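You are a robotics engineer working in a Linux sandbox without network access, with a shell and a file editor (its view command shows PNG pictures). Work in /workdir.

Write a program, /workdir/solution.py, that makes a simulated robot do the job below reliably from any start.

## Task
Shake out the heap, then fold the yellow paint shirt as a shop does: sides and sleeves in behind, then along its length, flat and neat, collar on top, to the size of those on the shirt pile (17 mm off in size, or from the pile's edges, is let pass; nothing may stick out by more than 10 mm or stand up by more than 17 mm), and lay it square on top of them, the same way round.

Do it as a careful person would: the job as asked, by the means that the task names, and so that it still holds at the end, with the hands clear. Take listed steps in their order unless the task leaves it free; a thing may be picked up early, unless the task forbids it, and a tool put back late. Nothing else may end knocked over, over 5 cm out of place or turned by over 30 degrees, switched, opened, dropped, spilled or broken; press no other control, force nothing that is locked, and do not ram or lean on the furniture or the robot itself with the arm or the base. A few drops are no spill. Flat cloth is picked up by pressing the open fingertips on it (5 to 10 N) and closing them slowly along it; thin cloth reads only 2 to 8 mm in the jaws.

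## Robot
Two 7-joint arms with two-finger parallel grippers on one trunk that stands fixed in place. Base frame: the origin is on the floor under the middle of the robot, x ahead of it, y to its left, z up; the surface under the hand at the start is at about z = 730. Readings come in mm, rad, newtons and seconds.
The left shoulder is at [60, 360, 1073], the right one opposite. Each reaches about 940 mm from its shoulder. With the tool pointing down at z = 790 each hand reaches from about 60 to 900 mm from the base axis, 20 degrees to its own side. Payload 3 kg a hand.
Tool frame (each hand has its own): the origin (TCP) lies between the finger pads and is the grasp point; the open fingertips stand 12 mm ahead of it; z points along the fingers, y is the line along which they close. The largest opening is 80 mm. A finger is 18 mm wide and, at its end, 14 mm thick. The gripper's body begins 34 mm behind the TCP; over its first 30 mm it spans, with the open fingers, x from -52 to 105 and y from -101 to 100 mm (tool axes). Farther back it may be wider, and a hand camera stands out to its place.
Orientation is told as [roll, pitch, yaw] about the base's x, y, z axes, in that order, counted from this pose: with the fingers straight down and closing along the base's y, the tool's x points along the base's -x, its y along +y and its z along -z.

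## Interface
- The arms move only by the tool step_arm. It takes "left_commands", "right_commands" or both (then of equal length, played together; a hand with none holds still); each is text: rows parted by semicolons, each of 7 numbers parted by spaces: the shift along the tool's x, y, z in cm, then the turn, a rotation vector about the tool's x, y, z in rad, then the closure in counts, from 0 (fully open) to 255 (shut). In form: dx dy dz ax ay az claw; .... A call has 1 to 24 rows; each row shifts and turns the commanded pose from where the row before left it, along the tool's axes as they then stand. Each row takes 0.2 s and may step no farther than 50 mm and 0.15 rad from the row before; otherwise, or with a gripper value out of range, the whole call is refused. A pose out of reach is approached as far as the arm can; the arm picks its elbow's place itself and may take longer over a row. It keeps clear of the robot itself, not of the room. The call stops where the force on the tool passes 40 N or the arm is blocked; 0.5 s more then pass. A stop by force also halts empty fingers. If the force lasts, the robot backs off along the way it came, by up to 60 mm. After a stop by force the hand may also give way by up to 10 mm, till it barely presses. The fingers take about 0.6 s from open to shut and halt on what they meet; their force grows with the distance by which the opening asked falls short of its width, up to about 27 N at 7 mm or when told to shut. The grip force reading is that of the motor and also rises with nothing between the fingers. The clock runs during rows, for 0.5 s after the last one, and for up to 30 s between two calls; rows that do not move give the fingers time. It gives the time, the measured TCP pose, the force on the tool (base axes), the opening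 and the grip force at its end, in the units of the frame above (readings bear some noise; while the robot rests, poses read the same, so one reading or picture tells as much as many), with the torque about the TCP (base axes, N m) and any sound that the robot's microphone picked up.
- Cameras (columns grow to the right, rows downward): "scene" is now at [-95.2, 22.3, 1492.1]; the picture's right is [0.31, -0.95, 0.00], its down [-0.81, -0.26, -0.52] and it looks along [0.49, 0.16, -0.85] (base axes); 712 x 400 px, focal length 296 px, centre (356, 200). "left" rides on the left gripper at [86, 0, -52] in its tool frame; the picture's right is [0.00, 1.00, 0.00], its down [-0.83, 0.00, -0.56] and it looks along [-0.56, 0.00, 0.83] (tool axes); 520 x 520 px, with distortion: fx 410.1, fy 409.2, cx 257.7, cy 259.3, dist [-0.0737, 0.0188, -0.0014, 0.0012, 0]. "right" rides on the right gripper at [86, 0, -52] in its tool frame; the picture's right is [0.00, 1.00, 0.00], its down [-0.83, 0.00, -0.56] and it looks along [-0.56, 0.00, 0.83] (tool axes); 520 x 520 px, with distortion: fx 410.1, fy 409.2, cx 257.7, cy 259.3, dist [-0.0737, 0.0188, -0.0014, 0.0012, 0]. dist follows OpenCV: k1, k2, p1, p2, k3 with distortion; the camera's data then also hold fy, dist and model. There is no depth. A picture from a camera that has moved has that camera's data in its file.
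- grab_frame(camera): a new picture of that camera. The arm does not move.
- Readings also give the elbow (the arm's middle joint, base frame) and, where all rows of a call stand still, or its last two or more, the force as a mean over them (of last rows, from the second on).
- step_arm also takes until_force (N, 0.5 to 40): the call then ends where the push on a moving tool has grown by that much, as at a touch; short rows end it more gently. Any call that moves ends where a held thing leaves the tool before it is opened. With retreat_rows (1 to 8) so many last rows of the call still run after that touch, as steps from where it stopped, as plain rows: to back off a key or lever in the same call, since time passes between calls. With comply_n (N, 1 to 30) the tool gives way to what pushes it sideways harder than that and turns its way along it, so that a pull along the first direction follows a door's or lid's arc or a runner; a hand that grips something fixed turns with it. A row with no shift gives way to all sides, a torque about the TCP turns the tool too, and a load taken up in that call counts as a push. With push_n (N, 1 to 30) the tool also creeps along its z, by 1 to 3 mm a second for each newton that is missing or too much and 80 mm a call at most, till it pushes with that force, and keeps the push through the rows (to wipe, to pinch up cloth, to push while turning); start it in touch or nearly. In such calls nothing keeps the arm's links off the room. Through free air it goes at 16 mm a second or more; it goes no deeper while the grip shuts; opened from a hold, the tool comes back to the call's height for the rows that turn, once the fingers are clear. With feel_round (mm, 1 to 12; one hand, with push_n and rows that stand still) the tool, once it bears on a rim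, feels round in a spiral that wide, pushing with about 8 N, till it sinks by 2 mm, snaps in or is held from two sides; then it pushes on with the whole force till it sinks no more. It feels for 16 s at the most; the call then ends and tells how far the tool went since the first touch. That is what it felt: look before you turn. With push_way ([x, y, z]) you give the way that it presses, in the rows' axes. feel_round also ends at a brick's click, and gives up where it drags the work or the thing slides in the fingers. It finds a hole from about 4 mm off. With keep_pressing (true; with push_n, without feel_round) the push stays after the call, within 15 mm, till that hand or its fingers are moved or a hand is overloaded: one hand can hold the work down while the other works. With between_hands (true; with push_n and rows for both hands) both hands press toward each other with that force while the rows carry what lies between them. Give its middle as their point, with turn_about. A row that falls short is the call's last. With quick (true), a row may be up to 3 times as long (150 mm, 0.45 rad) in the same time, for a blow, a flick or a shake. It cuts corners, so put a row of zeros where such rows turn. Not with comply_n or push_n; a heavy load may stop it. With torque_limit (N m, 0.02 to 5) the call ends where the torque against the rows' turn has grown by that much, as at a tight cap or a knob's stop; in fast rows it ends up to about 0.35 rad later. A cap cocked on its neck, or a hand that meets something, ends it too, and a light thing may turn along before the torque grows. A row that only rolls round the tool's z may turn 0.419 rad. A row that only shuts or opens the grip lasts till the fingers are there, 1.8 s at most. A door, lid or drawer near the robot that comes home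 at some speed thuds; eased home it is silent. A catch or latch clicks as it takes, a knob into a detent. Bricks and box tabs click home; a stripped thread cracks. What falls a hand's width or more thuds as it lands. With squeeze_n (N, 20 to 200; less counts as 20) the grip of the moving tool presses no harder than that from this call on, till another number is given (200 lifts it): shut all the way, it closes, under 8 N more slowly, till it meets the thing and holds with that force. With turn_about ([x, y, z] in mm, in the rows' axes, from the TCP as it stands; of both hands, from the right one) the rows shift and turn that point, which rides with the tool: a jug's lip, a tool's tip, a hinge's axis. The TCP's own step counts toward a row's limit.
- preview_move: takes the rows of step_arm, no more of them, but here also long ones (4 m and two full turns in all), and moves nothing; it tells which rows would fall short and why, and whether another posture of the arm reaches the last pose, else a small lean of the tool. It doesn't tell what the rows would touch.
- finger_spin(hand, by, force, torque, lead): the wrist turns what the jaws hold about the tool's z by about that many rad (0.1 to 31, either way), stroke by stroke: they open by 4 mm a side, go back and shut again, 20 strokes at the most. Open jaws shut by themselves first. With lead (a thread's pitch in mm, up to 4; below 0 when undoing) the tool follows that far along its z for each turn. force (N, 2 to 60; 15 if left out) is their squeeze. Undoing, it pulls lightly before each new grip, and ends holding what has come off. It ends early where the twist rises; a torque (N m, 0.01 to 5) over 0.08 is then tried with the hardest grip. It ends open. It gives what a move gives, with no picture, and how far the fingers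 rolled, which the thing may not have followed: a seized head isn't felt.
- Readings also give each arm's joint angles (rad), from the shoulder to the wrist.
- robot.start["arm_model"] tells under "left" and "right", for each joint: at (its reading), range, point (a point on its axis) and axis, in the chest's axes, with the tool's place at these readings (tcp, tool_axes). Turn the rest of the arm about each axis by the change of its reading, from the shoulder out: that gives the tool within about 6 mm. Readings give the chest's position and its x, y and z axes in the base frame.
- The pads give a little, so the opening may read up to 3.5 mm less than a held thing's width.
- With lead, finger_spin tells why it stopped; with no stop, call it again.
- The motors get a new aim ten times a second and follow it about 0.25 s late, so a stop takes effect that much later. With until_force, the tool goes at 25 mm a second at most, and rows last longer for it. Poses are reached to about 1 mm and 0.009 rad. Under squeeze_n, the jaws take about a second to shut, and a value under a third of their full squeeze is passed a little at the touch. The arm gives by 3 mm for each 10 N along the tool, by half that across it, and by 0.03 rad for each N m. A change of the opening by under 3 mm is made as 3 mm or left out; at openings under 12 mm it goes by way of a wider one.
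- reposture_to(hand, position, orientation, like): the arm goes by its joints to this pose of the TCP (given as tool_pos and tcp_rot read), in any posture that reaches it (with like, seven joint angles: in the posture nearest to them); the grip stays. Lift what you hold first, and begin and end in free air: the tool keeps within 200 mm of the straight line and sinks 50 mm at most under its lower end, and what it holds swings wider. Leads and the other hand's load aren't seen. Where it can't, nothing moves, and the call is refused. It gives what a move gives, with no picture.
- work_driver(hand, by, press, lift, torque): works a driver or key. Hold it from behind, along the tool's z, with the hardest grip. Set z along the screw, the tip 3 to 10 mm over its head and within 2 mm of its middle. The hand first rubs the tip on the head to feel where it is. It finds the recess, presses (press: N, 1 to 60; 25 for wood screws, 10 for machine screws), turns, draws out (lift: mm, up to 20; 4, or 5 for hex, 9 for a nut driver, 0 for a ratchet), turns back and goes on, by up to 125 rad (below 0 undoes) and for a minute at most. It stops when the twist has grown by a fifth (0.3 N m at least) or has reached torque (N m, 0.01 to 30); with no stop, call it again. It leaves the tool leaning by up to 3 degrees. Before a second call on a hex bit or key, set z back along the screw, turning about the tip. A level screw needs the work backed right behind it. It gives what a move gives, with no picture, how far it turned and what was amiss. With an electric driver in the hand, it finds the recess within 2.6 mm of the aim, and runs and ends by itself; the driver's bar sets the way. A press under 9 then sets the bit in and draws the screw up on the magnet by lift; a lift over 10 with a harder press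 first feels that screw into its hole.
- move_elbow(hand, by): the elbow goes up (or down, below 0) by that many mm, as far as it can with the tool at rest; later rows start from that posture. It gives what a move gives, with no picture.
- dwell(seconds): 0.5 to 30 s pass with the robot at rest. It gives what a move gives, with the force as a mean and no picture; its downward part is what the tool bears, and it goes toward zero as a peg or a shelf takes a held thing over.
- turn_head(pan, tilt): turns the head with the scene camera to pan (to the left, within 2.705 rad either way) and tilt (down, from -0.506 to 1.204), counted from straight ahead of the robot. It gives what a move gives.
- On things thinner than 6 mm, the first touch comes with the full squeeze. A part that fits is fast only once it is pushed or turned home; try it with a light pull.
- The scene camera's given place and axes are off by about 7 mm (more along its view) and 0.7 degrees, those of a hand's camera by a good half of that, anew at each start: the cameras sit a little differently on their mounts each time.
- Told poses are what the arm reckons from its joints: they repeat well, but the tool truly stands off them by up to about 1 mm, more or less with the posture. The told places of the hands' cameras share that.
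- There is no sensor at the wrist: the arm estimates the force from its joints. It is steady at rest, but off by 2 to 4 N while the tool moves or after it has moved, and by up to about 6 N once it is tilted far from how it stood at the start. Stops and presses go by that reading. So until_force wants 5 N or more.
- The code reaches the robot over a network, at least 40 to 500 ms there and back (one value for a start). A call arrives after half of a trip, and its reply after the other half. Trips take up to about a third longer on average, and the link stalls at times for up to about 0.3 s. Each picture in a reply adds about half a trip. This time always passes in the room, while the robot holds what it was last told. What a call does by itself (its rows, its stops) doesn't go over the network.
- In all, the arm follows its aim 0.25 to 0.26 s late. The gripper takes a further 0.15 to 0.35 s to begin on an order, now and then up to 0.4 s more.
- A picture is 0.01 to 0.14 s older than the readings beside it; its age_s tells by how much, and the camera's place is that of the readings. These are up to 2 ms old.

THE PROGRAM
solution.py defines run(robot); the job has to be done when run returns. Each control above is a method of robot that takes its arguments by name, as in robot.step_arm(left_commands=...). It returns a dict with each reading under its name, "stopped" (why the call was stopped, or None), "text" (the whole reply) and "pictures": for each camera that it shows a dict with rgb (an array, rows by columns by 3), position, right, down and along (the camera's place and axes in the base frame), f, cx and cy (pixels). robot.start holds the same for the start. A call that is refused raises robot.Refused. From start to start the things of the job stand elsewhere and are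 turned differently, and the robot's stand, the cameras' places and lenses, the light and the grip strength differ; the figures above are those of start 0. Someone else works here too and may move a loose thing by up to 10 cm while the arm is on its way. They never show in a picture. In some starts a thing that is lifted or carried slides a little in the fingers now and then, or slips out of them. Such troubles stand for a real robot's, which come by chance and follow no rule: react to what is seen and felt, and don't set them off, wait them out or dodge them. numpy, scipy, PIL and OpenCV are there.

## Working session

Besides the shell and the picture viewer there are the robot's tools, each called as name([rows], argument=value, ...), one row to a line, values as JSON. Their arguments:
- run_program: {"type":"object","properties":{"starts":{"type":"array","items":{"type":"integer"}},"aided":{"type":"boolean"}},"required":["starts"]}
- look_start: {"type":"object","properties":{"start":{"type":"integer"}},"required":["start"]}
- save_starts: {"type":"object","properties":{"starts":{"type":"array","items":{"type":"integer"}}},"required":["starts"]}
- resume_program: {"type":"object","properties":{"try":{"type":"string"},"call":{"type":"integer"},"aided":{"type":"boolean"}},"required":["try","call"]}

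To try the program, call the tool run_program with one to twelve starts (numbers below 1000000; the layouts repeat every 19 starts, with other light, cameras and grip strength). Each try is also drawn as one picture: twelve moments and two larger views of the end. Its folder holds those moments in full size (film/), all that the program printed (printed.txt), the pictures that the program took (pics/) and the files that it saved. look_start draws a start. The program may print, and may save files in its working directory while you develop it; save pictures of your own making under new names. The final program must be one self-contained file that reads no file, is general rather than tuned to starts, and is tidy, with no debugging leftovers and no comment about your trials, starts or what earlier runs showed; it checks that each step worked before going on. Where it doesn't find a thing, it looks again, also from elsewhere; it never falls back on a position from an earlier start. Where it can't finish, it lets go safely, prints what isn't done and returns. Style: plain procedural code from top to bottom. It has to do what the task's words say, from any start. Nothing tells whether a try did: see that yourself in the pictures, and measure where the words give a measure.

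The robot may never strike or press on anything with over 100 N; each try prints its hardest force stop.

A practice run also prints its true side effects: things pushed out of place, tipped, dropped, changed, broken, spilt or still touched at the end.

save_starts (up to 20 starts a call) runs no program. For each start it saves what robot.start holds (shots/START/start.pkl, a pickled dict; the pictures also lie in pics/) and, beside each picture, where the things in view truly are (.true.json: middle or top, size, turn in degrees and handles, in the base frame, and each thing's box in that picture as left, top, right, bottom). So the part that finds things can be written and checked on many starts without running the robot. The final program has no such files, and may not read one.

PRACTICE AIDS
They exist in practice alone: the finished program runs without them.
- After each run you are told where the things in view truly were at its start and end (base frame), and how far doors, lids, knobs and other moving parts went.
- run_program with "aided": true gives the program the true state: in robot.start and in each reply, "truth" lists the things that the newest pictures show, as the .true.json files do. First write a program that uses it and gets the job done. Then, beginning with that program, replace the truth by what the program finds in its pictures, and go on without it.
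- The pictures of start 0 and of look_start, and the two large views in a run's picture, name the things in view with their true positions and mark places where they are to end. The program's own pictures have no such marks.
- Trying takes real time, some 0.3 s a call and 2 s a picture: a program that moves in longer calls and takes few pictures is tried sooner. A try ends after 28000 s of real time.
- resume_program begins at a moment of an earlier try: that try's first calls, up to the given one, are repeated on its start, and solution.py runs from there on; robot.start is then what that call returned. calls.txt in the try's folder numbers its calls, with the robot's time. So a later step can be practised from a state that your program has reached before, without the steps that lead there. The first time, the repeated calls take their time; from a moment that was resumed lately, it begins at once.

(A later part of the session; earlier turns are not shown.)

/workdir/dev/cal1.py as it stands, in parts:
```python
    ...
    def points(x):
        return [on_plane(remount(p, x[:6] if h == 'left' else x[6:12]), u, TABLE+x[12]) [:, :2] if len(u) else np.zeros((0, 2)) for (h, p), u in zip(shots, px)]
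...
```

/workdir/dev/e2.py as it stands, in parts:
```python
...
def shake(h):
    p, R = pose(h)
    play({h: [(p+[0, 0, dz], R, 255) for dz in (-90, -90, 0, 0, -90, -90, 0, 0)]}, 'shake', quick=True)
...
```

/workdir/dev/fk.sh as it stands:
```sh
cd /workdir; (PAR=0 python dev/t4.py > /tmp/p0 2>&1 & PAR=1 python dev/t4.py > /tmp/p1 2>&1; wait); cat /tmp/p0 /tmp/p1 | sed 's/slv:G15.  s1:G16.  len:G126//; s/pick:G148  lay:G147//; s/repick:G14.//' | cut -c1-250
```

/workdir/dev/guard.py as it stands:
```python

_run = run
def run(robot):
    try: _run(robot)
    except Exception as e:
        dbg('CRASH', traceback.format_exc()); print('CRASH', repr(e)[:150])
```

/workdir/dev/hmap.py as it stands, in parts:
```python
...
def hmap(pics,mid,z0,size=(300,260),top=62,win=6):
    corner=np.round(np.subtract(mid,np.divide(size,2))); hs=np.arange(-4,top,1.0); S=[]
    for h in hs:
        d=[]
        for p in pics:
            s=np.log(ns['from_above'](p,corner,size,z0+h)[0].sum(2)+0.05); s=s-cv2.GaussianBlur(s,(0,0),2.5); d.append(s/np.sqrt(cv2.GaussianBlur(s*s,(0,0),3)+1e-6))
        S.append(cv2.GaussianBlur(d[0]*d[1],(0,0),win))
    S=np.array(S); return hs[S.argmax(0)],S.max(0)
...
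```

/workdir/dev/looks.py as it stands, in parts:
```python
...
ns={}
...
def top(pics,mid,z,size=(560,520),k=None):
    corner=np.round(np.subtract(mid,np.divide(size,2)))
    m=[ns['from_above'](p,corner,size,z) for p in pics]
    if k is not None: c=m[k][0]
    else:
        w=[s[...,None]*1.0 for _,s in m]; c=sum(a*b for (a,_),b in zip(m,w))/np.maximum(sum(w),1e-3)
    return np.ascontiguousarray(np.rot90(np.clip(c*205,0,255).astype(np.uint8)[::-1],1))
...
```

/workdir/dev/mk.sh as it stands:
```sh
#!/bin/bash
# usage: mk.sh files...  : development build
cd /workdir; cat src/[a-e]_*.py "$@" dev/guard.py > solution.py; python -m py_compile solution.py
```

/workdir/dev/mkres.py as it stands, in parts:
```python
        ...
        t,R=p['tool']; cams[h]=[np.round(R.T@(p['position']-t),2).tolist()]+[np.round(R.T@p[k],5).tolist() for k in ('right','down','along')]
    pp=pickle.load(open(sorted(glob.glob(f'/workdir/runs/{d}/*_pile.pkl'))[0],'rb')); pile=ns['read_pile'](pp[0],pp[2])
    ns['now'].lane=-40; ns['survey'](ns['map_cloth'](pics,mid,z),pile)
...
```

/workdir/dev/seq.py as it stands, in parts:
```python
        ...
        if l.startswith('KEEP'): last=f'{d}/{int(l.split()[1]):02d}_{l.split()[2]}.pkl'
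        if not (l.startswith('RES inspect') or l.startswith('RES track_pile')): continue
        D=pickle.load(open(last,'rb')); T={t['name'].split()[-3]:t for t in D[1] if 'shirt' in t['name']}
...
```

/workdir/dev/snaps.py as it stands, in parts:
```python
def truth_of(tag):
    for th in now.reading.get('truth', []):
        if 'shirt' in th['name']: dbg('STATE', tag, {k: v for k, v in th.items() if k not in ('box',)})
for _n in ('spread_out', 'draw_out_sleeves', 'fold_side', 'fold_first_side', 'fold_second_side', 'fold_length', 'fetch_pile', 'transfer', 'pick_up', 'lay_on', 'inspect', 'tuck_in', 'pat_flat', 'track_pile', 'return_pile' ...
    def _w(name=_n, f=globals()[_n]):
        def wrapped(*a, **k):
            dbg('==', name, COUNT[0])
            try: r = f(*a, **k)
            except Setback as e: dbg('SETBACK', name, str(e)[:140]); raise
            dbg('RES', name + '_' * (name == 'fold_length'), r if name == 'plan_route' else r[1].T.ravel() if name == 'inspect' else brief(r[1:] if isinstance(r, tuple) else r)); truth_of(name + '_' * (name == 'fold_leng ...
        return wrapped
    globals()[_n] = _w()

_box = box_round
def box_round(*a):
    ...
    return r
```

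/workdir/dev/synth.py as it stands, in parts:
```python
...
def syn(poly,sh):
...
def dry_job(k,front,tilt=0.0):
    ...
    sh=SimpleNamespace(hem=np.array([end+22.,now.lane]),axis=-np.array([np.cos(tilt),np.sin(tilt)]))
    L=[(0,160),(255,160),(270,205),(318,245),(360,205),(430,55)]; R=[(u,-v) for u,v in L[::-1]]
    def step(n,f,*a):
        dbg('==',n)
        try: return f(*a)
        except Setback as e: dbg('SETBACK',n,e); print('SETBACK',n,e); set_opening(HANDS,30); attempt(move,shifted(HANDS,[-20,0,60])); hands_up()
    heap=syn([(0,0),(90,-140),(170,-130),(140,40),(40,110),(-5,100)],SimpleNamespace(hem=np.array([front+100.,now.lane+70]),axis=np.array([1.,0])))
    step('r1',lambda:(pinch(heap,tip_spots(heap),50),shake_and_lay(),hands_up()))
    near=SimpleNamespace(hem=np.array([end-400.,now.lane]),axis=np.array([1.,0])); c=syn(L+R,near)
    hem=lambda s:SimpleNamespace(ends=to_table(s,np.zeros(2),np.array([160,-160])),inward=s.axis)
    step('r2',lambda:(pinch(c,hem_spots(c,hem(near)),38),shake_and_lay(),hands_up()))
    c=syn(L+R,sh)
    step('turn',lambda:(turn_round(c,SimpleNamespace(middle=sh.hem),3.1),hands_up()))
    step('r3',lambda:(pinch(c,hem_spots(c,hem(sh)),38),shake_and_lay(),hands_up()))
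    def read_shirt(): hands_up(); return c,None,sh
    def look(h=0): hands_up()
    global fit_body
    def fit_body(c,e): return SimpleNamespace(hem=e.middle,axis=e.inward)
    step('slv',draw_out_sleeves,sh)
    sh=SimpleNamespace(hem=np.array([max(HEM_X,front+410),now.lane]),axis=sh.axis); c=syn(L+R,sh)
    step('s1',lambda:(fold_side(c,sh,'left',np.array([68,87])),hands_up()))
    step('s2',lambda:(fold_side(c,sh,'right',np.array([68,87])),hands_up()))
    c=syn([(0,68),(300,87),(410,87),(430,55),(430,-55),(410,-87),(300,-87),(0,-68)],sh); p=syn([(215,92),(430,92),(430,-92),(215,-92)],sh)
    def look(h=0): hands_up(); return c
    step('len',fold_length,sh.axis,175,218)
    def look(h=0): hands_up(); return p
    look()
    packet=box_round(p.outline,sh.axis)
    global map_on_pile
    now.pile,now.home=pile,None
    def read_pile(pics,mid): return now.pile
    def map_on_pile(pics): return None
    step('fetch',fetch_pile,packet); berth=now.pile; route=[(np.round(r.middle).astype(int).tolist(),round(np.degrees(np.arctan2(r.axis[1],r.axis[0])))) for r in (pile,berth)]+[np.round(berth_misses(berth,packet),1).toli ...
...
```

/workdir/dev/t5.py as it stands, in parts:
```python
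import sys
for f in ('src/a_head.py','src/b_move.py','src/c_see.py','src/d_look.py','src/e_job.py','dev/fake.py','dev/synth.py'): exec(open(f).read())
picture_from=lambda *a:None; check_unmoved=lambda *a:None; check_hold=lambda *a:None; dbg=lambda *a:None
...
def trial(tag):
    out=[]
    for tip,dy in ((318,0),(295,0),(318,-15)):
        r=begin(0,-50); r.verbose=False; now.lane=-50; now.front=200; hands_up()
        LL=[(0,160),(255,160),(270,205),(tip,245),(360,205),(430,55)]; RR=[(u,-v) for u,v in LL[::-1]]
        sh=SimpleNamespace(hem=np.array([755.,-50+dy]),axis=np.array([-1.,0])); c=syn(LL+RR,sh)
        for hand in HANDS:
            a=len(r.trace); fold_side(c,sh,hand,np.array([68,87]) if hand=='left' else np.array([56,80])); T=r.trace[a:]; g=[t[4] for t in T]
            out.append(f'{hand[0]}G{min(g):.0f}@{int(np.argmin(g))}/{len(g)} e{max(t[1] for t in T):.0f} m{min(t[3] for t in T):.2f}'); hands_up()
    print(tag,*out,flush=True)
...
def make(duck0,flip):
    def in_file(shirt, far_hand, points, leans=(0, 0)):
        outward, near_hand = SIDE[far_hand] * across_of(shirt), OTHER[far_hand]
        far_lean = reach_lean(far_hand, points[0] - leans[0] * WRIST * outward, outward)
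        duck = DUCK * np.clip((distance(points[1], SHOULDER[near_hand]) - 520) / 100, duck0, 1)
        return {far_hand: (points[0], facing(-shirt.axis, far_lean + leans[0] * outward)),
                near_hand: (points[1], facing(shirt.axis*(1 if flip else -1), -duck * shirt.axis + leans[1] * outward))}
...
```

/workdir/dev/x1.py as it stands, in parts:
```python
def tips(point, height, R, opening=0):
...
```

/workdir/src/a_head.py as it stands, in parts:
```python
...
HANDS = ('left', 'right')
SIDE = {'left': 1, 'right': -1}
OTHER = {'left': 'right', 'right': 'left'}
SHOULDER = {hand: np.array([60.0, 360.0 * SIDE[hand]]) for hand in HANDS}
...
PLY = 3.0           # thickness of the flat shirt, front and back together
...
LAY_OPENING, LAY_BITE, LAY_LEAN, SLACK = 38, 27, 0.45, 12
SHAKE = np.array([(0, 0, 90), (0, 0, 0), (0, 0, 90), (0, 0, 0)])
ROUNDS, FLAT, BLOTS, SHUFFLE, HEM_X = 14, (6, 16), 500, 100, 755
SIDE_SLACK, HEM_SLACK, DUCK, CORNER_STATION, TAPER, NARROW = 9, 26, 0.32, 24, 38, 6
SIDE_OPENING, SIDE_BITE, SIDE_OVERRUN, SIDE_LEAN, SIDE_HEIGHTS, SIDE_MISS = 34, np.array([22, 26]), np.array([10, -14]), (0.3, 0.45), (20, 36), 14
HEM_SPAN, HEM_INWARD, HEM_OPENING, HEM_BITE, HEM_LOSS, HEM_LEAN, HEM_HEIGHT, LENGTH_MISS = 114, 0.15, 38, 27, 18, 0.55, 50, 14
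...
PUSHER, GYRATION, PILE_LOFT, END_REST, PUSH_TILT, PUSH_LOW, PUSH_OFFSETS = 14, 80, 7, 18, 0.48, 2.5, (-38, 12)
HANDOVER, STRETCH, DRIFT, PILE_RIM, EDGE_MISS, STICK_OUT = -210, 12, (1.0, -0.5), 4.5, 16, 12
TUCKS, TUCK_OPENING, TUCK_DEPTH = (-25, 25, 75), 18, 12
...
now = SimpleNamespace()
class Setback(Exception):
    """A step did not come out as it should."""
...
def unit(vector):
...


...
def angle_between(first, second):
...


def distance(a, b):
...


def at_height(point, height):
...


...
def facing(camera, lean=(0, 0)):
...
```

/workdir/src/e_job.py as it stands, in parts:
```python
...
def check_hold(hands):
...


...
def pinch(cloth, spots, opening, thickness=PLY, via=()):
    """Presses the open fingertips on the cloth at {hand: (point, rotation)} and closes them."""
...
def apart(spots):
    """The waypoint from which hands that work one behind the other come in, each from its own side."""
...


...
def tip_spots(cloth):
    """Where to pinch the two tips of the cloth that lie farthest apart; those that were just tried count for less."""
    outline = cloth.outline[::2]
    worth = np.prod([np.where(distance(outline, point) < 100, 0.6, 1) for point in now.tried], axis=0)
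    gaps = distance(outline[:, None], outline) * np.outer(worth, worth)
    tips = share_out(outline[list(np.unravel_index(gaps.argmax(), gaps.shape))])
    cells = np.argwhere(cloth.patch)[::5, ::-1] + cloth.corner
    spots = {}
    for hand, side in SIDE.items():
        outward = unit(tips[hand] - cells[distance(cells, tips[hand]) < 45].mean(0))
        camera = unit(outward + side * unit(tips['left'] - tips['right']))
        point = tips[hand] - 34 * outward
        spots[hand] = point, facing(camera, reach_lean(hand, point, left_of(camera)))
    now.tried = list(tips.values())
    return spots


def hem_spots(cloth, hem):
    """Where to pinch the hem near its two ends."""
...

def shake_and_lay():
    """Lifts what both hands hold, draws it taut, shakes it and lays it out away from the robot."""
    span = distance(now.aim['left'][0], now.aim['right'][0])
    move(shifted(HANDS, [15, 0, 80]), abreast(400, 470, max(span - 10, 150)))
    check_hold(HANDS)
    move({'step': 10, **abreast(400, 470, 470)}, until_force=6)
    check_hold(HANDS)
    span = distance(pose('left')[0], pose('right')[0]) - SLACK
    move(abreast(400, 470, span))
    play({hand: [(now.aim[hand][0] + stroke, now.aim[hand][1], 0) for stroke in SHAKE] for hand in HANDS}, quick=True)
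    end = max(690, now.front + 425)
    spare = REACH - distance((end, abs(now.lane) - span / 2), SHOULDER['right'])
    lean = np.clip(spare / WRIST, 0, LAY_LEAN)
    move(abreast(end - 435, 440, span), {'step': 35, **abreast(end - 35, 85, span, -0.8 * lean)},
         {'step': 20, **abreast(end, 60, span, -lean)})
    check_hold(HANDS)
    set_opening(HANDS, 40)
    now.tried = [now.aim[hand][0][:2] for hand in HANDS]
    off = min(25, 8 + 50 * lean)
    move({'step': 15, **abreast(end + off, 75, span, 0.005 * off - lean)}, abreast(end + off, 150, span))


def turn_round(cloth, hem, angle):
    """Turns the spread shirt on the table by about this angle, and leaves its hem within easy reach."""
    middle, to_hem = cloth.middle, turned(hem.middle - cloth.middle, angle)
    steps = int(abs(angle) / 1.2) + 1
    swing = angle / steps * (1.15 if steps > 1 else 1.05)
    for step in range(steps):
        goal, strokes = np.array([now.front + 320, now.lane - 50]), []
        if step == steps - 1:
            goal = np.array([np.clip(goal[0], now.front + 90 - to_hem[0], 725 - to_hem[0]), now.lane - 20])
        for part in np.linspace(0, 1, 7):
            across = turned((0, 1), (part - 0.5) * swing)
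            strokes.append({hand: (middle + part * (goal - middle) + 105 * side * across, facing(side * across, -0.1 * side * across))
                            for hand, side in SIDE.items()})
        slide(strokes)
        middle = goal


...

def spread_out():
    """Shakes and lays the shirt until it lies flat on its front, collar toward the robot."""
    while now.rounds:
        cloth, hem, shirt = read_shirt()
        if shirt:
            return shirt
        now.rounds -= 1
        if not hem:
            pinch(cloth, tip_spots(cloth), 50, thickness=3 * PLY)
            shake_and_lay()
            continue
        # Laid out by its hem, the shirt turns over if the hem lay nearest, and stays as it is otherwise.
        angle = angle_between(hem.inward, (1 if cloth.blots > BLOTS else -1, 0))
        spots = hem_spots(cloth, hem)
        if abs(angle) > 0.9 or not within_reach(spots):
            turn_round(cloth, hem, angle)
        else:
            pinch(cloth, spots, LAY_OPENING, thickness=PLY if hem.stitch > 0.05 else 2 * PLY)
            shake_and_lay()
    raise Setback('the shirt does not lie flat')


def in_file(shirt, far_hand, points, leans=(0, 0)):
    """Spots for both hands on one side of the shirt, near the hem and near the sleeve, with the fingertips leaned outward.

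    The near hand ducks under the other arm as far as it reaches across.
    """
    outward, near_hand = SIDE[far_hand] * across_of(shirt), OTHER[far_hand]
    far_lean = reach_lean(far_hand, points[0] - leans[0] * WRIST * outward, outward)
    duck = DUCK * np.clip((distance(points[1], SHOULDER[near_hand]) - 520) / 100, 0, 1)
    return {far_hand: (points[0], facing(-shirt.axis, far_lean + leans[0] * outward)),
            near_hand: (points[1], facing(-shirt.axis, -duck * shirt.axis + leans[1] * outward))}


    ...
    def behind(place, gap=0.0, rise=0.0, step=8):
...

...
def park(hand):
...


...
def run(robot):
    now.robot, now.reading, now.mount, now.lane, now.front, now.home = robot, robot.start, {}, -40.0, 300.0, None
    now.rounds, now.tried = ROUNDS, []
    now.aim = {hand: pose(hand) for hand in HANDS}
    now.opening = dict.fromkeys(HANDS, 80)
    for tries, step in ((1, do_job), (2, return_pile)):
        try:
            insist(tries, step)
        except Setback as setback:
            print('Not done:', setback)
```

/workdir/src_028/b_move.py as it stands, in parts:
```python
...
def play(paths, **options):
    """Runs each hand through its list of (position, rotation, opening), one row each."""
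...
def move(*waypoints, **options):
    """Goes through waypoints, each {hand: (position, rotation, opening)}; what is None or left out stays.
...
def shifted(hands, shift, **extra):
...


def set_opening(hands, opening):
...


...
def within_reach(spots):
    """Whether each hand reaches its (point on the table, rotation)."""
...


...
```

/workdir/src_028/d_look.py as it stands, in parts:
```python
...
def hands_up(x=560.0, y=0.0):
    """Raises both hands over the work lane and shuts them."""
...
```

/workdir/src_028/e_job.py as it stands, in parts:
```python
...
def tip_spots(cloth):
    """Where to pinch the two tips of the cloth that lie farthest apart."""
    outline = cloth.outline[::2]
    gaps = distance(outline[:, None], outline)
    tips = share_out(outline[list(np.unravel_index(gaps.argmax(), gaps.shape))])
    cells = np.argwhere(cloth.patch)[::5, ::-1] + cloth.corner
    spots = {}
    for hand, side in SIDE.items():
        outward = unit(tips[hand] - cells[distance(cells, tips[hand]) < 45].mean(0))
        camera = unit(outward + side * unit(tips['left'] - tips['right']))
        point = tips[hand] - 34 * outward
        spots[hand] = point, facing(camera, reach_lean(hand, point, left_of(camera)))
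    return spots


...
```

View /tmp/q1.png

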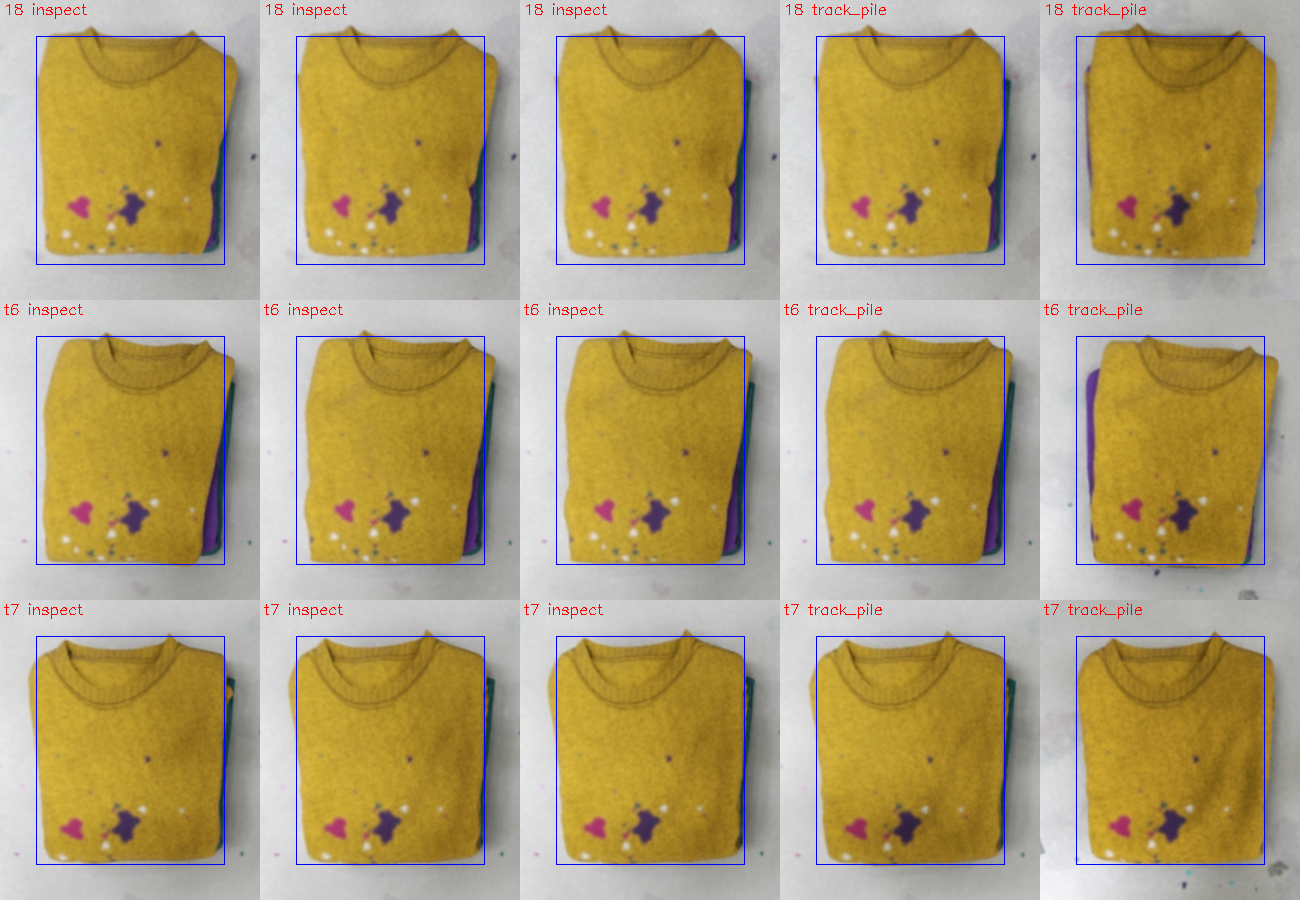

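```bash
cd /workdir && python - <<'EOF'
p='src/e_job.py'; s=open(p).read()
def rep(a,b):
    global s
    assert s.count(a)==1,(s.count(a),a)
    s=s.replace(a,b)
rep('''    """Where to pinch the two tips of the cloth that lie farthest apart; those that were just tried count for less."""
    outline = cloth.outline[::2]
    worth = np.prod([np.where(distance(outline, point) < 100, 0.6, 1) for point in now.tried], axis=0)
    gaps = distance(outline[:, None], outline) * np.outer(worth, worth)
''','''    """Where to pinch the two tips of the cloth that lie farthest apart."""
    outline = cloth.outline[::2]
    gaps = distance(outline[:, None], outline)
''')
rep("    now.tried = list(tips.values())\n","")
rep("    now.tried = [now.aim[hand][0][:2] for hand in HANDS]\n","")
rep('''def shake_and_lay():''','''def shake(hands):
    play({hand: [(now.aim[hand][0] + stroke, now.aim[hand][1], 0) for stroke in SHAKE] for hand in hands}, quick=True)


def shake_and_lay():''')
rep('''    play({hand: [(now.aim[hand][0] + stroke, now.aim[hand][1], 0) for stroke in SHAKE] for hand in HANDS}, quick=True)
    end =''','''    shake(HANDS)
    end =''')
rep('''def turn_round(cloth''','''def trail_out(cloth, hand):
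    """Lets the shirt hang from one tip and draws it out over the table, so that a free corner or sleeve trails behind."""
    side = SIDE[hand]
    near, far = np.array([max(330, now.front + 100), now.lane - 110 * side]), np.array([max(710, now.front + 440), now.lane + 225 * side])
    rotation = facing((0, side))
    park(OTHER[hand])
    pinch(cloth, {hand: tip_spots(cloth)[hand]}, TIP_OPENING, thickness=3 * PLY)
    move(shifted([hand], [0, 0, 120]), {hand: (at_height((500, now.lane + 60 * side), 490), rotation)})
    shake([hand])
    move({hand: (at_height((500, now.lane), 520),)}, {hand: (at_height(near, 500),)}, {'step': 30, hand: (at_height(far, 45),)})
    check_hold([hand])
    set_opening([hand], 40)
    move(shifted([hand], [0, 0, 120]))


def turn_round(cloth''')
a=s.index("def spread_out():"); b=s.index("def in_file(")
s=s[:a]+'''def lay_by_hem(cloth, hem):
    """Lays the shirt out by its hem, or first turns it so that it will come to lie on its front."""
    # Laid out by its hem, the shirt turns over if the hem lay nearest, and stays as it is otherwise.
    angle = angle_between(hem.inward, (1 if cloth.blots > BLOTS else -1, 0))
    spots = hem_spots(cloth, hem)
    if abs(angle) > 0.9 or not within_reach(spots):
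        turn_round(cloth, hem, angle)
    else:
        pinch(cloth, spots, LAY_OPENING, thickness=PLY if hem.stitch > 0.05 else 2 * PLY)
        shake_and_lay()


def lay_by_tips(cloth):
    """Lays the shirt out by two tips. From the second time on it is first trailed out by each, since a pinch keeps folds in."""
    now.shakes += 1
    if now.shakes > SHAKES:
        raise Setback('the shirt does not lie flat')
    if now.shakes > 1:
        left_first = within_reach({'left': tip_spots(cloth)['left']})
        for hand in HANDS if left_first else HANDS[::-1]:
            trail_out(cloth, hand)
            cloth = look()
    pinch(cloth, tip_spots(cloth), TIP_OPENING, thickness=3 * PLY)
    shake_and_lay()


def spread_out():
    """Shakes and lays the shirt until it lies flat on its front, collar toward the robot."""
    hem_rounds = 0
    while True:
        cloth, hem, shirt = read_shirt()
        if shirt:
            return shirt
        if hem and hem_rounds < HEM_ROUNDS:
            hem_rounds += 1
            lay_by_hem(cloth, hem)
        else:
            hem_rounds = 0
            lay_by_tips(cloth)


'''+s[b:]
rep('''    The near hand ducks under the other arm as far as it reaches across.''','''    The near hand ducks under the other arm as far as either of them reaches across.''')
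rep('''    duck = DUCK * np.clip((distance(points[1], SHOULDER[near_hand]) - 520) / 100, 0, 1)
''','''    crossing = max((distance(points[1], SHOULDER[near_hand]) - 520) / 100, (distance(points[0], SHOULDER[far_hand]) - 740) / 50)
    duck = DUCK * np.clip(crossing, 0, 1)
''')
rep("now.rounds, now.tried = ROUNDS, []","now.shakes = 0")
open(p,'w').write(s)
p='src/a_head.py'; s=open(p).read()
rep("ROUNDS, FLAT, BLOTS, SHUFFLE, HEM_X = 14,","SHAKES, HEM_ROUNDS, TIP_OPENING, FLAT, BLOTS, SHUFFLE, HEM_X = 4, 5, 50,")
rep("9, 26, 0.32, 24, 38, 6","9, 26, 0.32, 24, 35, 3")
rep("(0.3, 0.45), (20, 36)","(0.17, 0.45), (20, 36)")
rep("(1.0, -0.5)","(-1.0, 3.0)")
open(p,'w').write(s)
p='dev/synth.py'; s=open(p).read()
rep("    near=Simple","    step('trl',lambda:(trail_out(heap,'left'),hands_up()))\n    rope=syn([(0,-15),(0,15),(250,60),(480,15),(480,-15),(250,-60)],SimpleNamespace(hem=np.array([max(330,front+100.),now.lane-110]),axis=unit([370,335])))\n    step('trr',lambda:(trail_out(rope,'right'),hands_up()))\n    rope=syn([(0,-15),(0,15),(250,60),(480,15),(480,-15),(250,-60)],SimpleNamespace(hem=np.array([max(330,front+100.),now.lane+110]),axis=unit([370,-335])))\n    step('dia',lambda:(pinch(rope,tip_spots(rope),50),shake_and_lay(),hands_up()))\n    near=Simple")
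s=s.replace("np.array([68,87])","np.array([71,89])").replace("sh.axis,175,218","sh.axis,175,218")
open(p,'w').write(s)
p='dev/snaps.py'; s=open(p).read()
rep("'shake_and_lay')","'shake_and_lay', 'trail_out', 'lay_by_tips', 'lay_by_hem')")
open(p,'w').write(s)
EOF
sed -i 's/^if sys.argv\[1\]==.0.:/trial("now"); sys.exit()\nif sys.argv[1]=="0":/' dev/t5.py; sed -i 's/np.array(\[68,87\]) if/np.array([71,89]) if/' dev/t5.py; python dev/t5.py 0; bash dev/fk.sh | sed 's/slv:G15. //; s/len:G13.//; s/\[(.*//' ; cat dev/final.py | cut -c1-220
```

```text
now lG166@9/16 e0 m0.42 rG183@9/16 e0 m0.33 lG154@9/16 e0 m0.45 rG172@9/16 e0 m0.33 lG164@9/16 e0 m0.39 rG183@9/16 e0 m0.35
0 -50 t375  trr:M0.10 dia:M0.11  s1:G165      
2 -50 t379  trr:M0.10 dia:M0.11  s1:G165      
4 -50 t372  trr:M0.10 dia:M0.11  s1:G165      
6 -50 t399  dia:M0.11  s1:G165      
8 -50 t399   s1:G165    fetch:G169    insp:G169  pat:G169  ret:G169 M0.08 
10 -50 t372  trr:M0.10 dia:M0.11  s1:G165      
12 -50 t388  trr:M0.10 dia:M0.11  s1:G165      
14 -50 t373  trr:M0.10 dia:M0.11  s1:G165      
16 -50 t404   s1:G165      
18 -50 t373  dia:M0.11  s1:G165      
1 -30 t374  dia:M0.11 r2:G166   s1:G167      
3 -50 t382   s1:G165      
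5 -50 t376  trr:M0.10 dia:M0.11  s1:G165      
7 -50 t400  trr:M0.10 dia:M0.11  s1:G165      
9 -50 t383  trr:M0.10 dia:M0.11  s1:G165      
11 -30 t370  trr:M0.12 dia:M0.11 r2:G166   s1:G167      
13 -50 t373   s1:G165      
15 -50 t402   s1:G163    fetch:G167    insp:G167  pat:G167  ret:G167 M0.06 
17 -50 t392  trr:M0.10 dia:M0.11  s1:G165      
"""usage: final.py out run which(0 first inspect, -1 last) starts... : the shirt on the pile with the true pile outline, in the pile's axes"""
import sys,re
exec(open('/workdir/dev/hmap.py').read().split("if __name__=='__main__':\n    cols")[0])
out,run=sys.argv[1:3]; name,which={'lay':('inspect',0),'pat':('inspect',-1),'end':('track_pile',-1)}[sys.argv[3]]; ims=[]
for s in sys.argv[4:]:
    d=f'/workdir/runs/{run}_start{s}'; got=[]; var=''
    for l in open(d+'/log.txt'):
        if l.startswith('KEEP'): last=f'{d}/{int(l.split()[1]):02d}_{l.split()[2]}.pkl'
        if l.startswith('RES '+name): got.append((last,l[12:].strip()))
        if l.startswith('LAYOUT'): var=re.sub(r"[{}' ]",'',l.split(' ',2)[2].strip())
    if not got: continue
    D=pickle.load(open(got[which][0],'rb')); T={t['name'].split()[-3]:t for t in D[1] if 'shirt' in t['name']}
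    if 'purple' not in T and 'teal' not in T: print(s,'no pile'); continue
    P=T.get('purple') or T.get('teal'); mid=np.array(P['centre'][:2]); a=np.radians(P['yaw']+90); ax=np.array([np.cos(a),np.sin(a)]); ac=np.array([-ax[1],ax[0]])
    c=ns['map_cloth'](D[0],mid,783,(440,440)); p=(c.outline-mid)@np.column_stack([ax,ac]); b=ns['box_round'](p,np.array([1.,0]))
    ov=np.array([p[:,0].max()-114.5,-p[:,0].min()-114.5,p[:,1].max()-94.5,-p[:,1].min()-94.5])
    w=[np.ptp(p[np.abs(p[:,0]-u)<4,1]) if np.any(np.abs(p[:,0]-u)<4) else 0 for u in (p[:,0].min()+25,0,p[:,0].max()-45)]
    dt=(np.array(T['teal']['centre'][:2])-mid)@np.column_stack([ax,ac]) if 'teal' in T else ''
    print(s,var,'over c/f/l/r',np.round(ov),f'box {b.length:.0f}x{b.width:.0f} {np.degrees(np.arctan2(b.axis[1],b.axis[0])):.0f}deg','w',np.round(w),'top',T['yellow']['top_z'],'teal',np.round(dt) if len(dt) else '')
    im=top(D[0],mid,786,(400,400),k=0); M=cv2.getRotationMatrix2D((200,200),-np.degrees(a),1); im=cv2.warpAffine(im,M,(400,400))[50:350,70:330].copy()
    cv2.rectangle(im,(130-94,150-114),(130+94,150+114),(0,0,255),1); cv2.putText(im,s,(3,14),0,0.5,(255,0,0),1); ims.append(im)
while len(ims)>6 and len(ims)%6: ims.append(ims[0]*0)
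Image.fromarray(np.vstack([np.hstack(ims[i:i+6]) for i in range(0,len(ims),6)])).save(out)
```

```bash
cd /workdir && ls runs/029_start6 | grep -v pkl; ls runs/029_start6/film | tr '\n' ' '; ls runs/029_start6/pics | tail -4; dev/mk.sh dev/logtail.py dev/snaps.py
```

```text
calls.txt
film
film.png
log.txt
pics
printed.txt
solution.py
00_0s.png 01_20s.png 02_43s.png 03_72s.png 04_94s.png 05_118s.png 06_143s.png 07_181s.png 08_212s.png 09_270s.png 10_318s.png 11_383s.png 247_right.json
247_right.png
249_right.json
249_right.png
```

run_program(starts=[76,77,78,79,80,81,82,83,84,85,91,92])

```text
start 76: the program ran to its end; ended at 422 s after 217 calls; force stops 0; side effects: none; picture: runs/030_start76/film.png
truly, at the start (base frame, mm): yellow paint shirt middle [385.0, 59.0, 762.0], its own corners (two of the hem, then the upper outer ends) [[464.0, 63.0, 731.0], [392.0, 54.0, 731.0], [336.0, 157.0, 731.0], [440.0, -18.0, 731.0]], the middle of its top edge [301.0, 81.0, 735.0], 20% lying open; laundry tray middle [623.0, 414.0, 755.0], turned -12.0 degrees
truly, at the end (base frame, mm): yellow paint shirt middle [656.0, -524.0, 785.0], its own corners (two of the hem, then the upper outer ends) [[732.0, -482.0, 776.0], [735.0, -546.0, 777.0], [685.0, -528.0, 776.0], [671.0, -511.0, 792.0]], the middle of its top edge [779.0, -516.0, 772.0], 28% lying open; folded purple paint shirt middle [667.0, -525.0, 761.0], turned -83.0 degrees; folded teal paint shirt middle [669.0, -527.0, 740.0], turned -85.0 degrees; laundry tray middle [623.0, 414.0, 755.0], turned -12.0 degrees

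start 77: the program ran to its end; ended at 455 s after 213 calls; force stops 0; side effects: none; picture: runs/030_start77/film.png
truly, at the start (base frame, mm): yellow paint shirt middle [441.0, 77.0, 762.0], its own corners (two of the hem, then the upper outer ends) [[362.0, 73.0, 731.0], [434.0, 82.0, 731.0], [490.0, -21.0, 731.0], [386.0, 154.0, 731.0]], the middle of its top edge [525.0, 55.0, 735.0], 20% lying open; laundry tray middle [647.0, 418.0, 755.0], turned -15.0 degrees; folded purple paint shirt middle [656.0, -439.0, 761.0], turned -59.0 degrees; folded teal paint shirt middle [658.0, -451.0, 740.0], turned -61.0 degrees
truly, at the end (base frame, mm): yellow paint shirt middle [640.0, -430.0, 784.0], its own corners (two of the hem, then the upper outer ends) [[696.0, -349.0, 774.0], [741.0, -429.0, 776.0], [655.0, -388.0, 782.0], [714.0, -435.0, 786.0]], the middle of its top edge [743.0, -364.0, 773.0], 29% lying open; folded purple paint shirt middle [649.0, -431.0, 761.0], turned -59.0 degrees; folded teal paint shirt middle [651.0, -441.0, 740.0], turned -61.0 degrees; laundry tray middle [647.0, 418.0, 755.0], turned -15.0 degrees

start 78: the program ran to its end; ended at 410 s after 205 calls; force stops 0; side effects: none; picture: runs/030_start78/film.png
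truly, at the start (base frame, mm): yellow paint shirt middle [391.0, 27.0, 762.0], its own corners (two of the hem, then the upper outer ends) [[312.0, 23.0, 731.0], [384.0, 32.0, 731.0], [440.0, -71.0, 731.0], [336.0, 104.0, 731.0]], the middle of its top edge [475.0, 5.0, 735.0], 20% lying open; laundry tray middle [654.0, 416.0, 755.0], turned 1.0 degrees; folded purple paint shirt middle [579.0, -509.0, 761.0], turned -123.0 degrees
truly, at the end (base frame, mm): yellow paint shirt middle [569.0, -495.0, 783.0], its own corners (two of the hem, then the upper outer ends) [[649.0, -533.0, 778.0], [611.0, -594.0, 775.0], [604.0, -474.0, 783.0], [582.0, -552.0, 785.0]], the middle of its top edge [669.0, -564.0, 773.0], 29% lying open; folded purple paint shirt middle [579.0, -496.0, 761.0], turned -123.0 degrees; folded teal paint shirt middle [573.0, -496.0, 740.0], turned -126.0 degrees; laundry tray middle [654.0, 416.0, 755.0], turned 1.0 degrees

start 79: the program ran to its end; ended at 398 s after 226 calls; force stops 0; side effects: none; picture: runs/030_start79/film.png
truly, at the start (base frame, mm): yellow paint shirt middle [485.0, 9.0, 762.0], its own corners (two of the hem, then the upper outer ends) [[564.0, 13.0, 731.0], [492.0, 4.0, 731.0], [436.0, 107.0, 731.0], [540.0, -68.0, 731.0]], the middle of its top edge [401.0, 31.0, 735.0], 20% lying open; laundry tray middle [727.0, 397.0, 755.0], turned 5.0 degrees; folded purple paint shirt middle [726.0, -529.0, 761.0], turned -56.0 degrees
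truly, at the end (base frame, mm): yellow paint shirt middle [719.0, -525.0, 784.0], its own corners (two of the hem, then the upper outer ends) [[781.0, -465.0, 773.0], [793.0, -513.0, 773.0], [731.0, -480.0, 785.0], [783.0, -544.0, 790.0]], the middle of its top edge [828.0, -470.0, 769.0], 28% lying open; folded purple paint shirt middle [722.0, -519.0, 761.0], turned -57.0 degrees; folded teal paint shirt middle [723.0, -529.0, 740.0], turned -59.0 degrees

start 80: the program ran to its end; ended at 381 s after 210 calls; force stops 0; side effects: none; picture: runs/030_start80/film.png
truly, at the start (base frame, mm): yellow paint shirt middle [391.0, 27.0, 762.0], its own corners (two of the hem, then the upper outer ends) [[312.0, 23.0, 731.0], [384.0, 32.0, 731.0], [440.0, -71.0, 731.0], [336.0, 104.0, 731.0]], the middle of its top edge [475.0, 5.0, 735.0], 20% lying open; laundry tray middle [590.0, 397.0, 755.0], turned 10.0 degrees
truly, at the end (base frame, mm): yellow paint shirt middle [636.0, -491.0, 783.0], its own corners (two of the hem, then the upper outer ends) [[711.0, -438.0, 776.0], [738.0, -513.0, 775.0], [665.0, -445.0, 782.0], [694.0, -538.0, 792.0]], the middle of its top edge [752.0, -470.0, 773.0], 28% lying open; folded purple paint shirt middle [647.0, -492.0, 761.0], turned -77.0 degrees; folded teal paint shirt middle [649.0, -492.0, 740.0], turned -80.0 degrees; laundry tray middle [590.0, 397.0, 755.0], turned 10.0 degrees

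start 81: the program ran to its end; ended at 436 s after 249 calls; force stops 0; side effects: none; picture: runs/030_start81/film.png
truly, at the start (base frame, mm): yellow paint shirt middle [391.0, 127.0, 762.0], its own corners (two of the hem, then the upper outer ends) [[312.0, 123.0, 731.0], [384.0, 132.0, 731.0], [440.0, 29.0, 731.0], [336.0, 204.0, 731.0]], the middle of its top edge [475.0, 105.0, 735.0], 20% lying open; laundry tray middle [637.0, 504.0, 755.0], turned 1.0 degrees
truly, at the end (base frame, mm): yellow paint shirt middle [538.0, -436.0, 783.0], its own corners (two of the hem, then the upper outer ends) [[632.0, -427.0, 776.0], [628.0, -485.0, 777.0], [580.0, -412.0, 780.0], [583.0, -491.0, 787.0]], the middle of its top edge [655.0, -446.0, 773.0], 27% lying open; folded purple paint shirt middle [554.0, -439.0, 761.0], turned -95.0 degrees; folded teal paint shirt middle [552.0, -451.0, 740.0], turned -98.0 degrees

start 82: the program ran to its end; ended at 397 s after 230 calls; force stops 0; side effects: none; picture: runs/030_start82/film.png
truly, at the start (base frame, mm): yellow paint shirt middle [441.0, 27.0, 762.0], its own corners (two of the hem, then the upper outer ends) [[362.0, 23.0, 731.0], [434.0, 32.0, 731.0], [490.0, -71.0, 731.0], [386.0, 104.0, 731.0]], the middle of its top edge [525.0, 5.0, 735.0], 20% lying open; laundry tray middle [669.0, 366.0, 755.0], turned 13.0 degrees
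truly, at the end (base frame, mm): yellow paint shirt middle [722.0, -497.0, 784.0], its own corners (two of the hem, then the upper outer ends) [[796.0, -459.0, 773.0], [812.0, -533.0, 775.0], [743.0, -465.0, 787.0], [783.0, -546.0, 793.0]], the middle of its top edge [841.0, -480.0, 770.0], 29% lying open; folded purple paint shirt middle [724.0, -492.0, 761.0], turned -81.0 degrees; folded teal paint shirt middle [726.0, -493.0, 740.0], turned -83.0 degrees; laundry tray middle [669.0, 366.0, 755.0], turned 13.0 degrees

start 83: the program ran to its end; ended at 832 s after 527 calls; force stops 6, the hardest at 40 N; side effects: none; picture: runs/030_start83/film.png
truly, at the start (base frame, mm): yellow paint shirt middle [391.0, 27.0, 762.0], its own corners (two of the hem, then the upper outer ends) [[312.0, 23.0, 731.0], [384.0, 32.0, 731.0], [440.0, -71.0, 731.0], [336.0, 104.0, 731.0]], the middle of its top edge [475.0, 5.0, 735.0], 20% lying open; laundry tray middle [565.0, 417.0, 755.0], turned 1.0 degrees; folded purple paint shirt middle [691.0, -539.0, 761.0], turned -105.0 degrees
truly, at the end (base frame, mm): yellow paint shirt middle [632.0, -32.0, 737.0], its own corners (two of the hem, then the upper outer ends) [[543.0, -86.0, 732.0], [715.0, -296.0, 732.0], [438.0, -132.0, 737.0], [696.0, 208.0, 742.0]], the middle of its top edge [535.0, 107.0, 733.0], 62% lying open; folded purple paint shirt middle [690.0, -530.0, 761.0], turned -106.0 degrees; folded teal paint shirt middle [688.0, -536.0, 740.0], turned -107.0 degrees; laundry tray middle [565.0, 417.0, 755.0], turned 1.0 degrees
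Not done: the shirt does not lie flat

start 84: the program ran to its end; ended at 406 s after 217 calls; force stops 0; side effects: none; picture: runs/030_start84/film.png
truly, at the start (base frame, mm): yellow paint shirt middle [491.0, 77.0, 762.0], its own corners (two of the hem, then the upper outer ends) [[412.0, 73.0, 731.0], [484.0, 81.0, 731.0], [540.0, -21.0, 731.0], [436.0, 154.0, 731.0]], the middle of its top edge [575.0, 55.0, 735.0], 20% lying open; laundry tray middle [742.0, 440.0, 755.0], turned 0.0 degrees
truly, at the end (base frame, mm): yellow paint shirt middle [811.0, -491.0, 784.0], its own corners (two of the hem, then the upper outer ends) [[898.0, -452.0, 776.0], [906.0, -513.0, 776.0], [842.0, -439.0, 780.0], [864.0, -543.0, 789.0]], the middle of its top edge [925.0, -466.0, 773.0], 27% lying open; folded purple paint shirt middle [823.0, -490.0, 761.0], turned -79.0 degrees; folded teal paint shirt middle [824.0, -488.0, 740.0], turned -81.0 degrees

start 85: the program ran to its end; ended at 359 s after 212 calls; force stops 0; side effects: none; picture: runs/030_start85/film.png
truly, at the start (base frame, mm): yellow paint shirt middle [391.0, 27.0, 762.0], its own corners (two of the hem, then the upper outer ends) [[312.0, 23.0, 731.0], [384.0, 32.0, 731.0], [440.0, -71.0, 731.0], [336.0, 104.0, 731.0]], the middle of its top edge [475.0, 5.0, 735.0], 20% lying open; laundry tray middle [611.0, 386.0, 755.0], turned 3.0 degrees; folded purple paint shirt middle [592.0, -507.0, 761.0], turned -57.0 degrees
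truly, at the end (base frame, mm): yellow paint shirt middle [584.0, -502.0, 783.0], its own corners (two of the hem, then the upper outer ends) [[652.0, -424.0, 781.0], [681.0, -496.0, 778.0], [599.0, -465.0, 783.0], [649.0, -499.0, 784.0]], the middle of its top edge [688.0, -440.0, 771.0], 30% lying open; folded purple paint shirt middle [587.0, -499.0, 761.0], turned -60.0 degrees; folded teal paint shirt middle [590.0, -510.0, 740.0], turned -62.0 degrees; laundry tray middle [611.0, 386.0, 755.0], turned 3.0 degrees

start 91: the program ran to its end; ended at 385 s after 219 calls; force stops 0; side effects: none; picture: runs/030_start91/film.png
truly, at the start (base frame, mm): yellow paint shirt middle [541.0, 27.0, 762.0], its own corners (two of the hem, then the upper outer ends) [[462.0, 22.0, 731.0], [534.0, 31.0, 731.0], [590.0, -71.0, 731.0], [486.0, 104.0, 731.0]], the middle of its top edge [625.0, 5.0, 735.0], 20% lying open; laundry tray middle [786.0, 411.0, 755.0], turned 0.0 degrees
truly, at the end (base frame, mm): yellow paint shirt middle [808.0, -532.0, 785.0], its own corners (two of the hem, then the upper outer ends) [[904.0, -513.0, 773.0], [866.0, -577.0, 780.0], [840.0, -550.0, 776.0], [837.0, -599.0, 791.0]], the middle of its top edge [930.0, -549.0, 773.0], 28% lying open; folded purple paint shirt middle [823.0, -534.0, 761.0], turned -102.0 degrees; folded teal paint shirt middle [820.0, -543.0, 740.0], turned -104.0 degrees

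start 92: the program ran to its end; ended at 406 s after 223 calls; force stops 0; side effects: none; picture: runs/030_start92/film.png
truly, at the start (base frame, mm): yellow paint shirt middle [485.0, 9.0, 762.0], its own corners (two of the hem, then the upper outer ends) [[564.0, 13.0, 731.0], [492.0, 4.0, 731.0], [436.0, 107.0, 731.0], [540.0, -68.0, 731.0]], the middle of its top edge [401.0, 31.0, 735.0], 20% lying open; laundry tray middle [688.0, 400.0, 755.0], turned -8.0 degrees
truly, at the end (base frame, mm): yellow paint shirt middle [733.0, -589.0, 784.0], its own corners (two of the hem, then the upper outer ends) [[825.0, -532.0, 775.0], [823.0, -638.0, 775.0], [760.0, -602.0, 785.0], [779.0, -638.0, 794.0]], the middle of its top edge [845.0, -568.0, 773.0], 28% lying open; folded purple paint shirt middle [743.0, -581.0, 761.0], turned -82.0 degrees; folded teal paint shirt middle [745.0, -582.0, 740.0], turned -84.0 degrees
```

```bash
cd /workdir; cat > dev/judge.py <<'EOF'
"""usage: judge.py out run start:x,y,turn ... : last look at the pile against the purple shirt's true end place"""
import sys,re
exec(open('/workdir/dev/hmap.py').read().split("if __name__=='__main__':\n    cols")[0])
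POLY=np.array([(-114.5,94.5),(80,94.5),(114.5,55),(114.5,-55),(80,-94.5),(-114.5,-94.5)])
out,run=sys.argv[1:3]; ims=[]
for arg in sys.argv[3:]:
    s,t=arg.split(':'); x,y,yaw=map(float,t.split(',')); d=f'/workdir/runs/{run}_start{s}'
    D=pickle.load(open(sorted(glob.glob(d+'/*_pile.pkl'),key=lambda f:int(f.split('/')[-1].split('_')[0]))[-1],'rb'))
    a=np.radians(yaw+90); ax=np.array([np.cos(a),np.sin(a)]); ac=np.array([-ax[1],ax[0]]); Q=POLY@np.array([ax,ac]); mid=np.array([x,y])-(Q.max(0)+Q.min(0))/2
    c=ns['map_cloth'](D[0],mid,783,(440,440)); p=(c.outline-mid)@np.column_stack([ax,ac]); b=ns['box_round'](p,np.array([1.,0]))
    ov=np.array([p[:,0].max()-114.5,-p[:,0].min()-114.5,p[:,1].max()-94.5,-p[:,1].min()-94.5])
    w=[np.ptp(p[np.abs(p[:,0]-u)<4,1]) for u in (p[:,0].min()+25,0,p[:,0].max()-45)]
    own=[l[12:].strip() for l in open(d+'/log.txt') if l.startswith('RES inspect')]
    print(s,'over c/f/l/r',np.round(ov),f'box {b.length:.0f}x{b.width:.0f} {np.degrees(np.arctan2(b.axis[1],b.axis[0])):.0f}deg','w',np.round(w),'own',own[0],own[-1])
    im=top(D[0],mid,786,(400,400),k=0); M=cv2.getRotationMatrix2D((200,200),-np.degrees(a),1); im=cv2.warpAffine(im,M,(400,400))[50:350,70:330].copy()
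    cv2.rectangle(im,(130-94,150-114),(130+94,150+114),(0,0,255),1); cv2.putText(im,s,(3,14),0,0.5,(255,0,0),1); ims.append(im)
while len(ims)>6 and len(ims)%6: ims.append(ims[0]*0)
Image.fromarray(np.vstack([np.hstack(ims[i:i+6]) for i in range(0,len(ims),6)])).save(out)
EOF
python dev/judge.py /tmp/j.png 030 76:667,-525,-83 77:649,-431,-59 78:579,-496,-123 79:722,-519,-57 80:647,-492,-77 81:554,-439,-95 82:724,-492,-81 84:823,-490,-79 85:587,-499,-60 91:823,-534,-102 92:743,-581,-82
cat > dev/flow.sh <<'EOF'
run=$1; shift
for s in "$@"; do echo -n "$s: "; grep "^== \|SETBACK" /workdir/runs/${run}_start$s/log.txt | awk '{ if ($1=="==") printf "%s ", $2; else if ($0!=prev) {m=$0; sub(/^SETBACK [a-z_]* /,"",m); if (m!=pm) printf "<<%s: %s>> ", $2, substr(m,1,60); pm=m} if ($1=="==") pm=""}' | sed 's/lay_by_tips/T/g; s/lay_by_hem turn_round/R/g; s/lay_by_hem shake_and_lay/H/g; s/shake_and_lay/S/g; s/trail_out/tr/g; s/return_pile spread_out/start/g; s/draw_out_sleeves/slv/g; s/fold_first_side fold_side/F1/g; s/fold_second_side fold_side/F2/g; s/fold_length/F3/g; s/plan_route push_pile/push/g; s/transfer pick_up lay_on inspect/lay/g; s/pat_flat tuck_in inspect inspect/pat/g; s/track_pile/trk/g; s/withdraw/W/g; s/return_pile/ret/g; s/fetch_pile/fetch/g' | cut -c1-900; echo; done
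EOF
bash dev/flow.sh 030 76 77 78 79 80 81 82 83 84 85 91 92 | grep .
```

```text
76 over c/f/l/r [-4.  7. -2. -3.] box 232x184 -0deg w [160. 178. 179.] own [ 1.6  3.1 -3.4 -2.4] [ 2.8  3.2 -1.4 -3.3]
77 over c/f/l/r [-4. 13.  3.  1.] box 235x192 1deg w [170. 190. 182.] own [ 8.8 -2.   9.9 -0.4] [10.3 -2.   5.1 -1.6]
78 over c/f/l/r [-10.  17.   0.   4.] box 234x194 -1deg w [175. 191. 188.] own [3.4 0.7 1.3 2.3] [ 7.  -0.9  2.1  1.3]
79 over c/f/l/r [-14.  14. -12.  11.] box 229x188 -0deg w [159. 177. 185.] own [  5.3  -1.2 -10.6  11.1] [ 3.7 -0.4 -9.3  7. ]
80 over c/f/l/r [-5.  8.  3.  5.] box 232x197 -0deg w [171. 186. 194.] own [0.7 2.  7.6 2.4] [1.6 1.9 5.9 1.8]
81 over c/f/l/r [-6. 10.  3. -1.] box 230x190 3deg w [161. 183. 190.] own [-4.   5.4  3.1 -3. ] [-0.8  5.6  3.8 -3.8]
82 over c/f/l/r [ 2. -1. -6. 11.] box 227x193 -3deg w [173. 183. 190.] own [ 4.6 -4.  -5.   6.2] [ 8.9 -6.7 -3.3  3.8]
84 over c/f/l/r [-10.   7.  -4.   1.] box 225x186 1deg w [158. 177. 182.] own [-7.5  0.7 -5.3 -0.5] [-4.8  1.9 -3.5 -2.5]
85 over c/f/l/r [-4. 12.  3. 12.] box 237x204 -0deg w [172. 196. 187.] own [ 8.2 -1.9 10.4  6.3] [10.3 -2.2  7.8  4.2]
91 over c/f/l/r [-7. 12.  3. -6.] box 234x186 2deg w [172. 182. 181.] own [-0.1  3.5 -1.2 -5.2] [ 1.3  5.1 -1.  -3.8]
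92 over c/f/l/r [ -9.   8. -11.  12.] box 227x190 -1deg w [160. 187. 184.] own [-2.7  1.8 -3.3  2.5] [-1.7  1.  -1.1  3.1]
76: start T S R H slv F1 F2 F3 fetch push lay pat ret trk push trk 
77: start T S H slv F1 F2 F3 fetch push lay pat ret trk push trk 
78: start T S H slv F1 F2 F3 fetch push lay pat ret trk push trk 
79: start T S R H slv F1 F2 F3 fetch push lay pat ret trk push trk 
80: start T S H slv F1 F2 F3 fetch push lay pat ret trk push trk 
81: start T S H H H slv F1 F2 F3 fetch push lay pat ret trk push trk 
82: start T S H H slv F1 F2 F3 fetch push lay pat ret trk push trk 
83: start T S H slv F1 F2 F3 fetch push push push <<fetch: the pile did not follow the push>> W fetch push push push <<fetch: the pile did not follow the push>> W W ret trk push trk push trk spread_out T tr tr S R H R H R T tr tr S T tr tr S T <<T: the shirt does not lie flat>> W spread_out T <<T: the shirt does not lie flat>> W spread_out T <<T: the shirt does not lie flat>> W W W ret trk 
84: start T S H slv F1 F2 F3 fetch push lay pat ret trk push_pile trk push trk 
85: start T S H slv F1 F2 F3 fetch push lay pat ret trk push trk 
91: start T S H slv F1 F2 F3 fetch push lay pat ret trk push_pile trk push trk 
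92: start T S R H slv F1 F2 F3 fetch push lay pat ret trk push trk 
```

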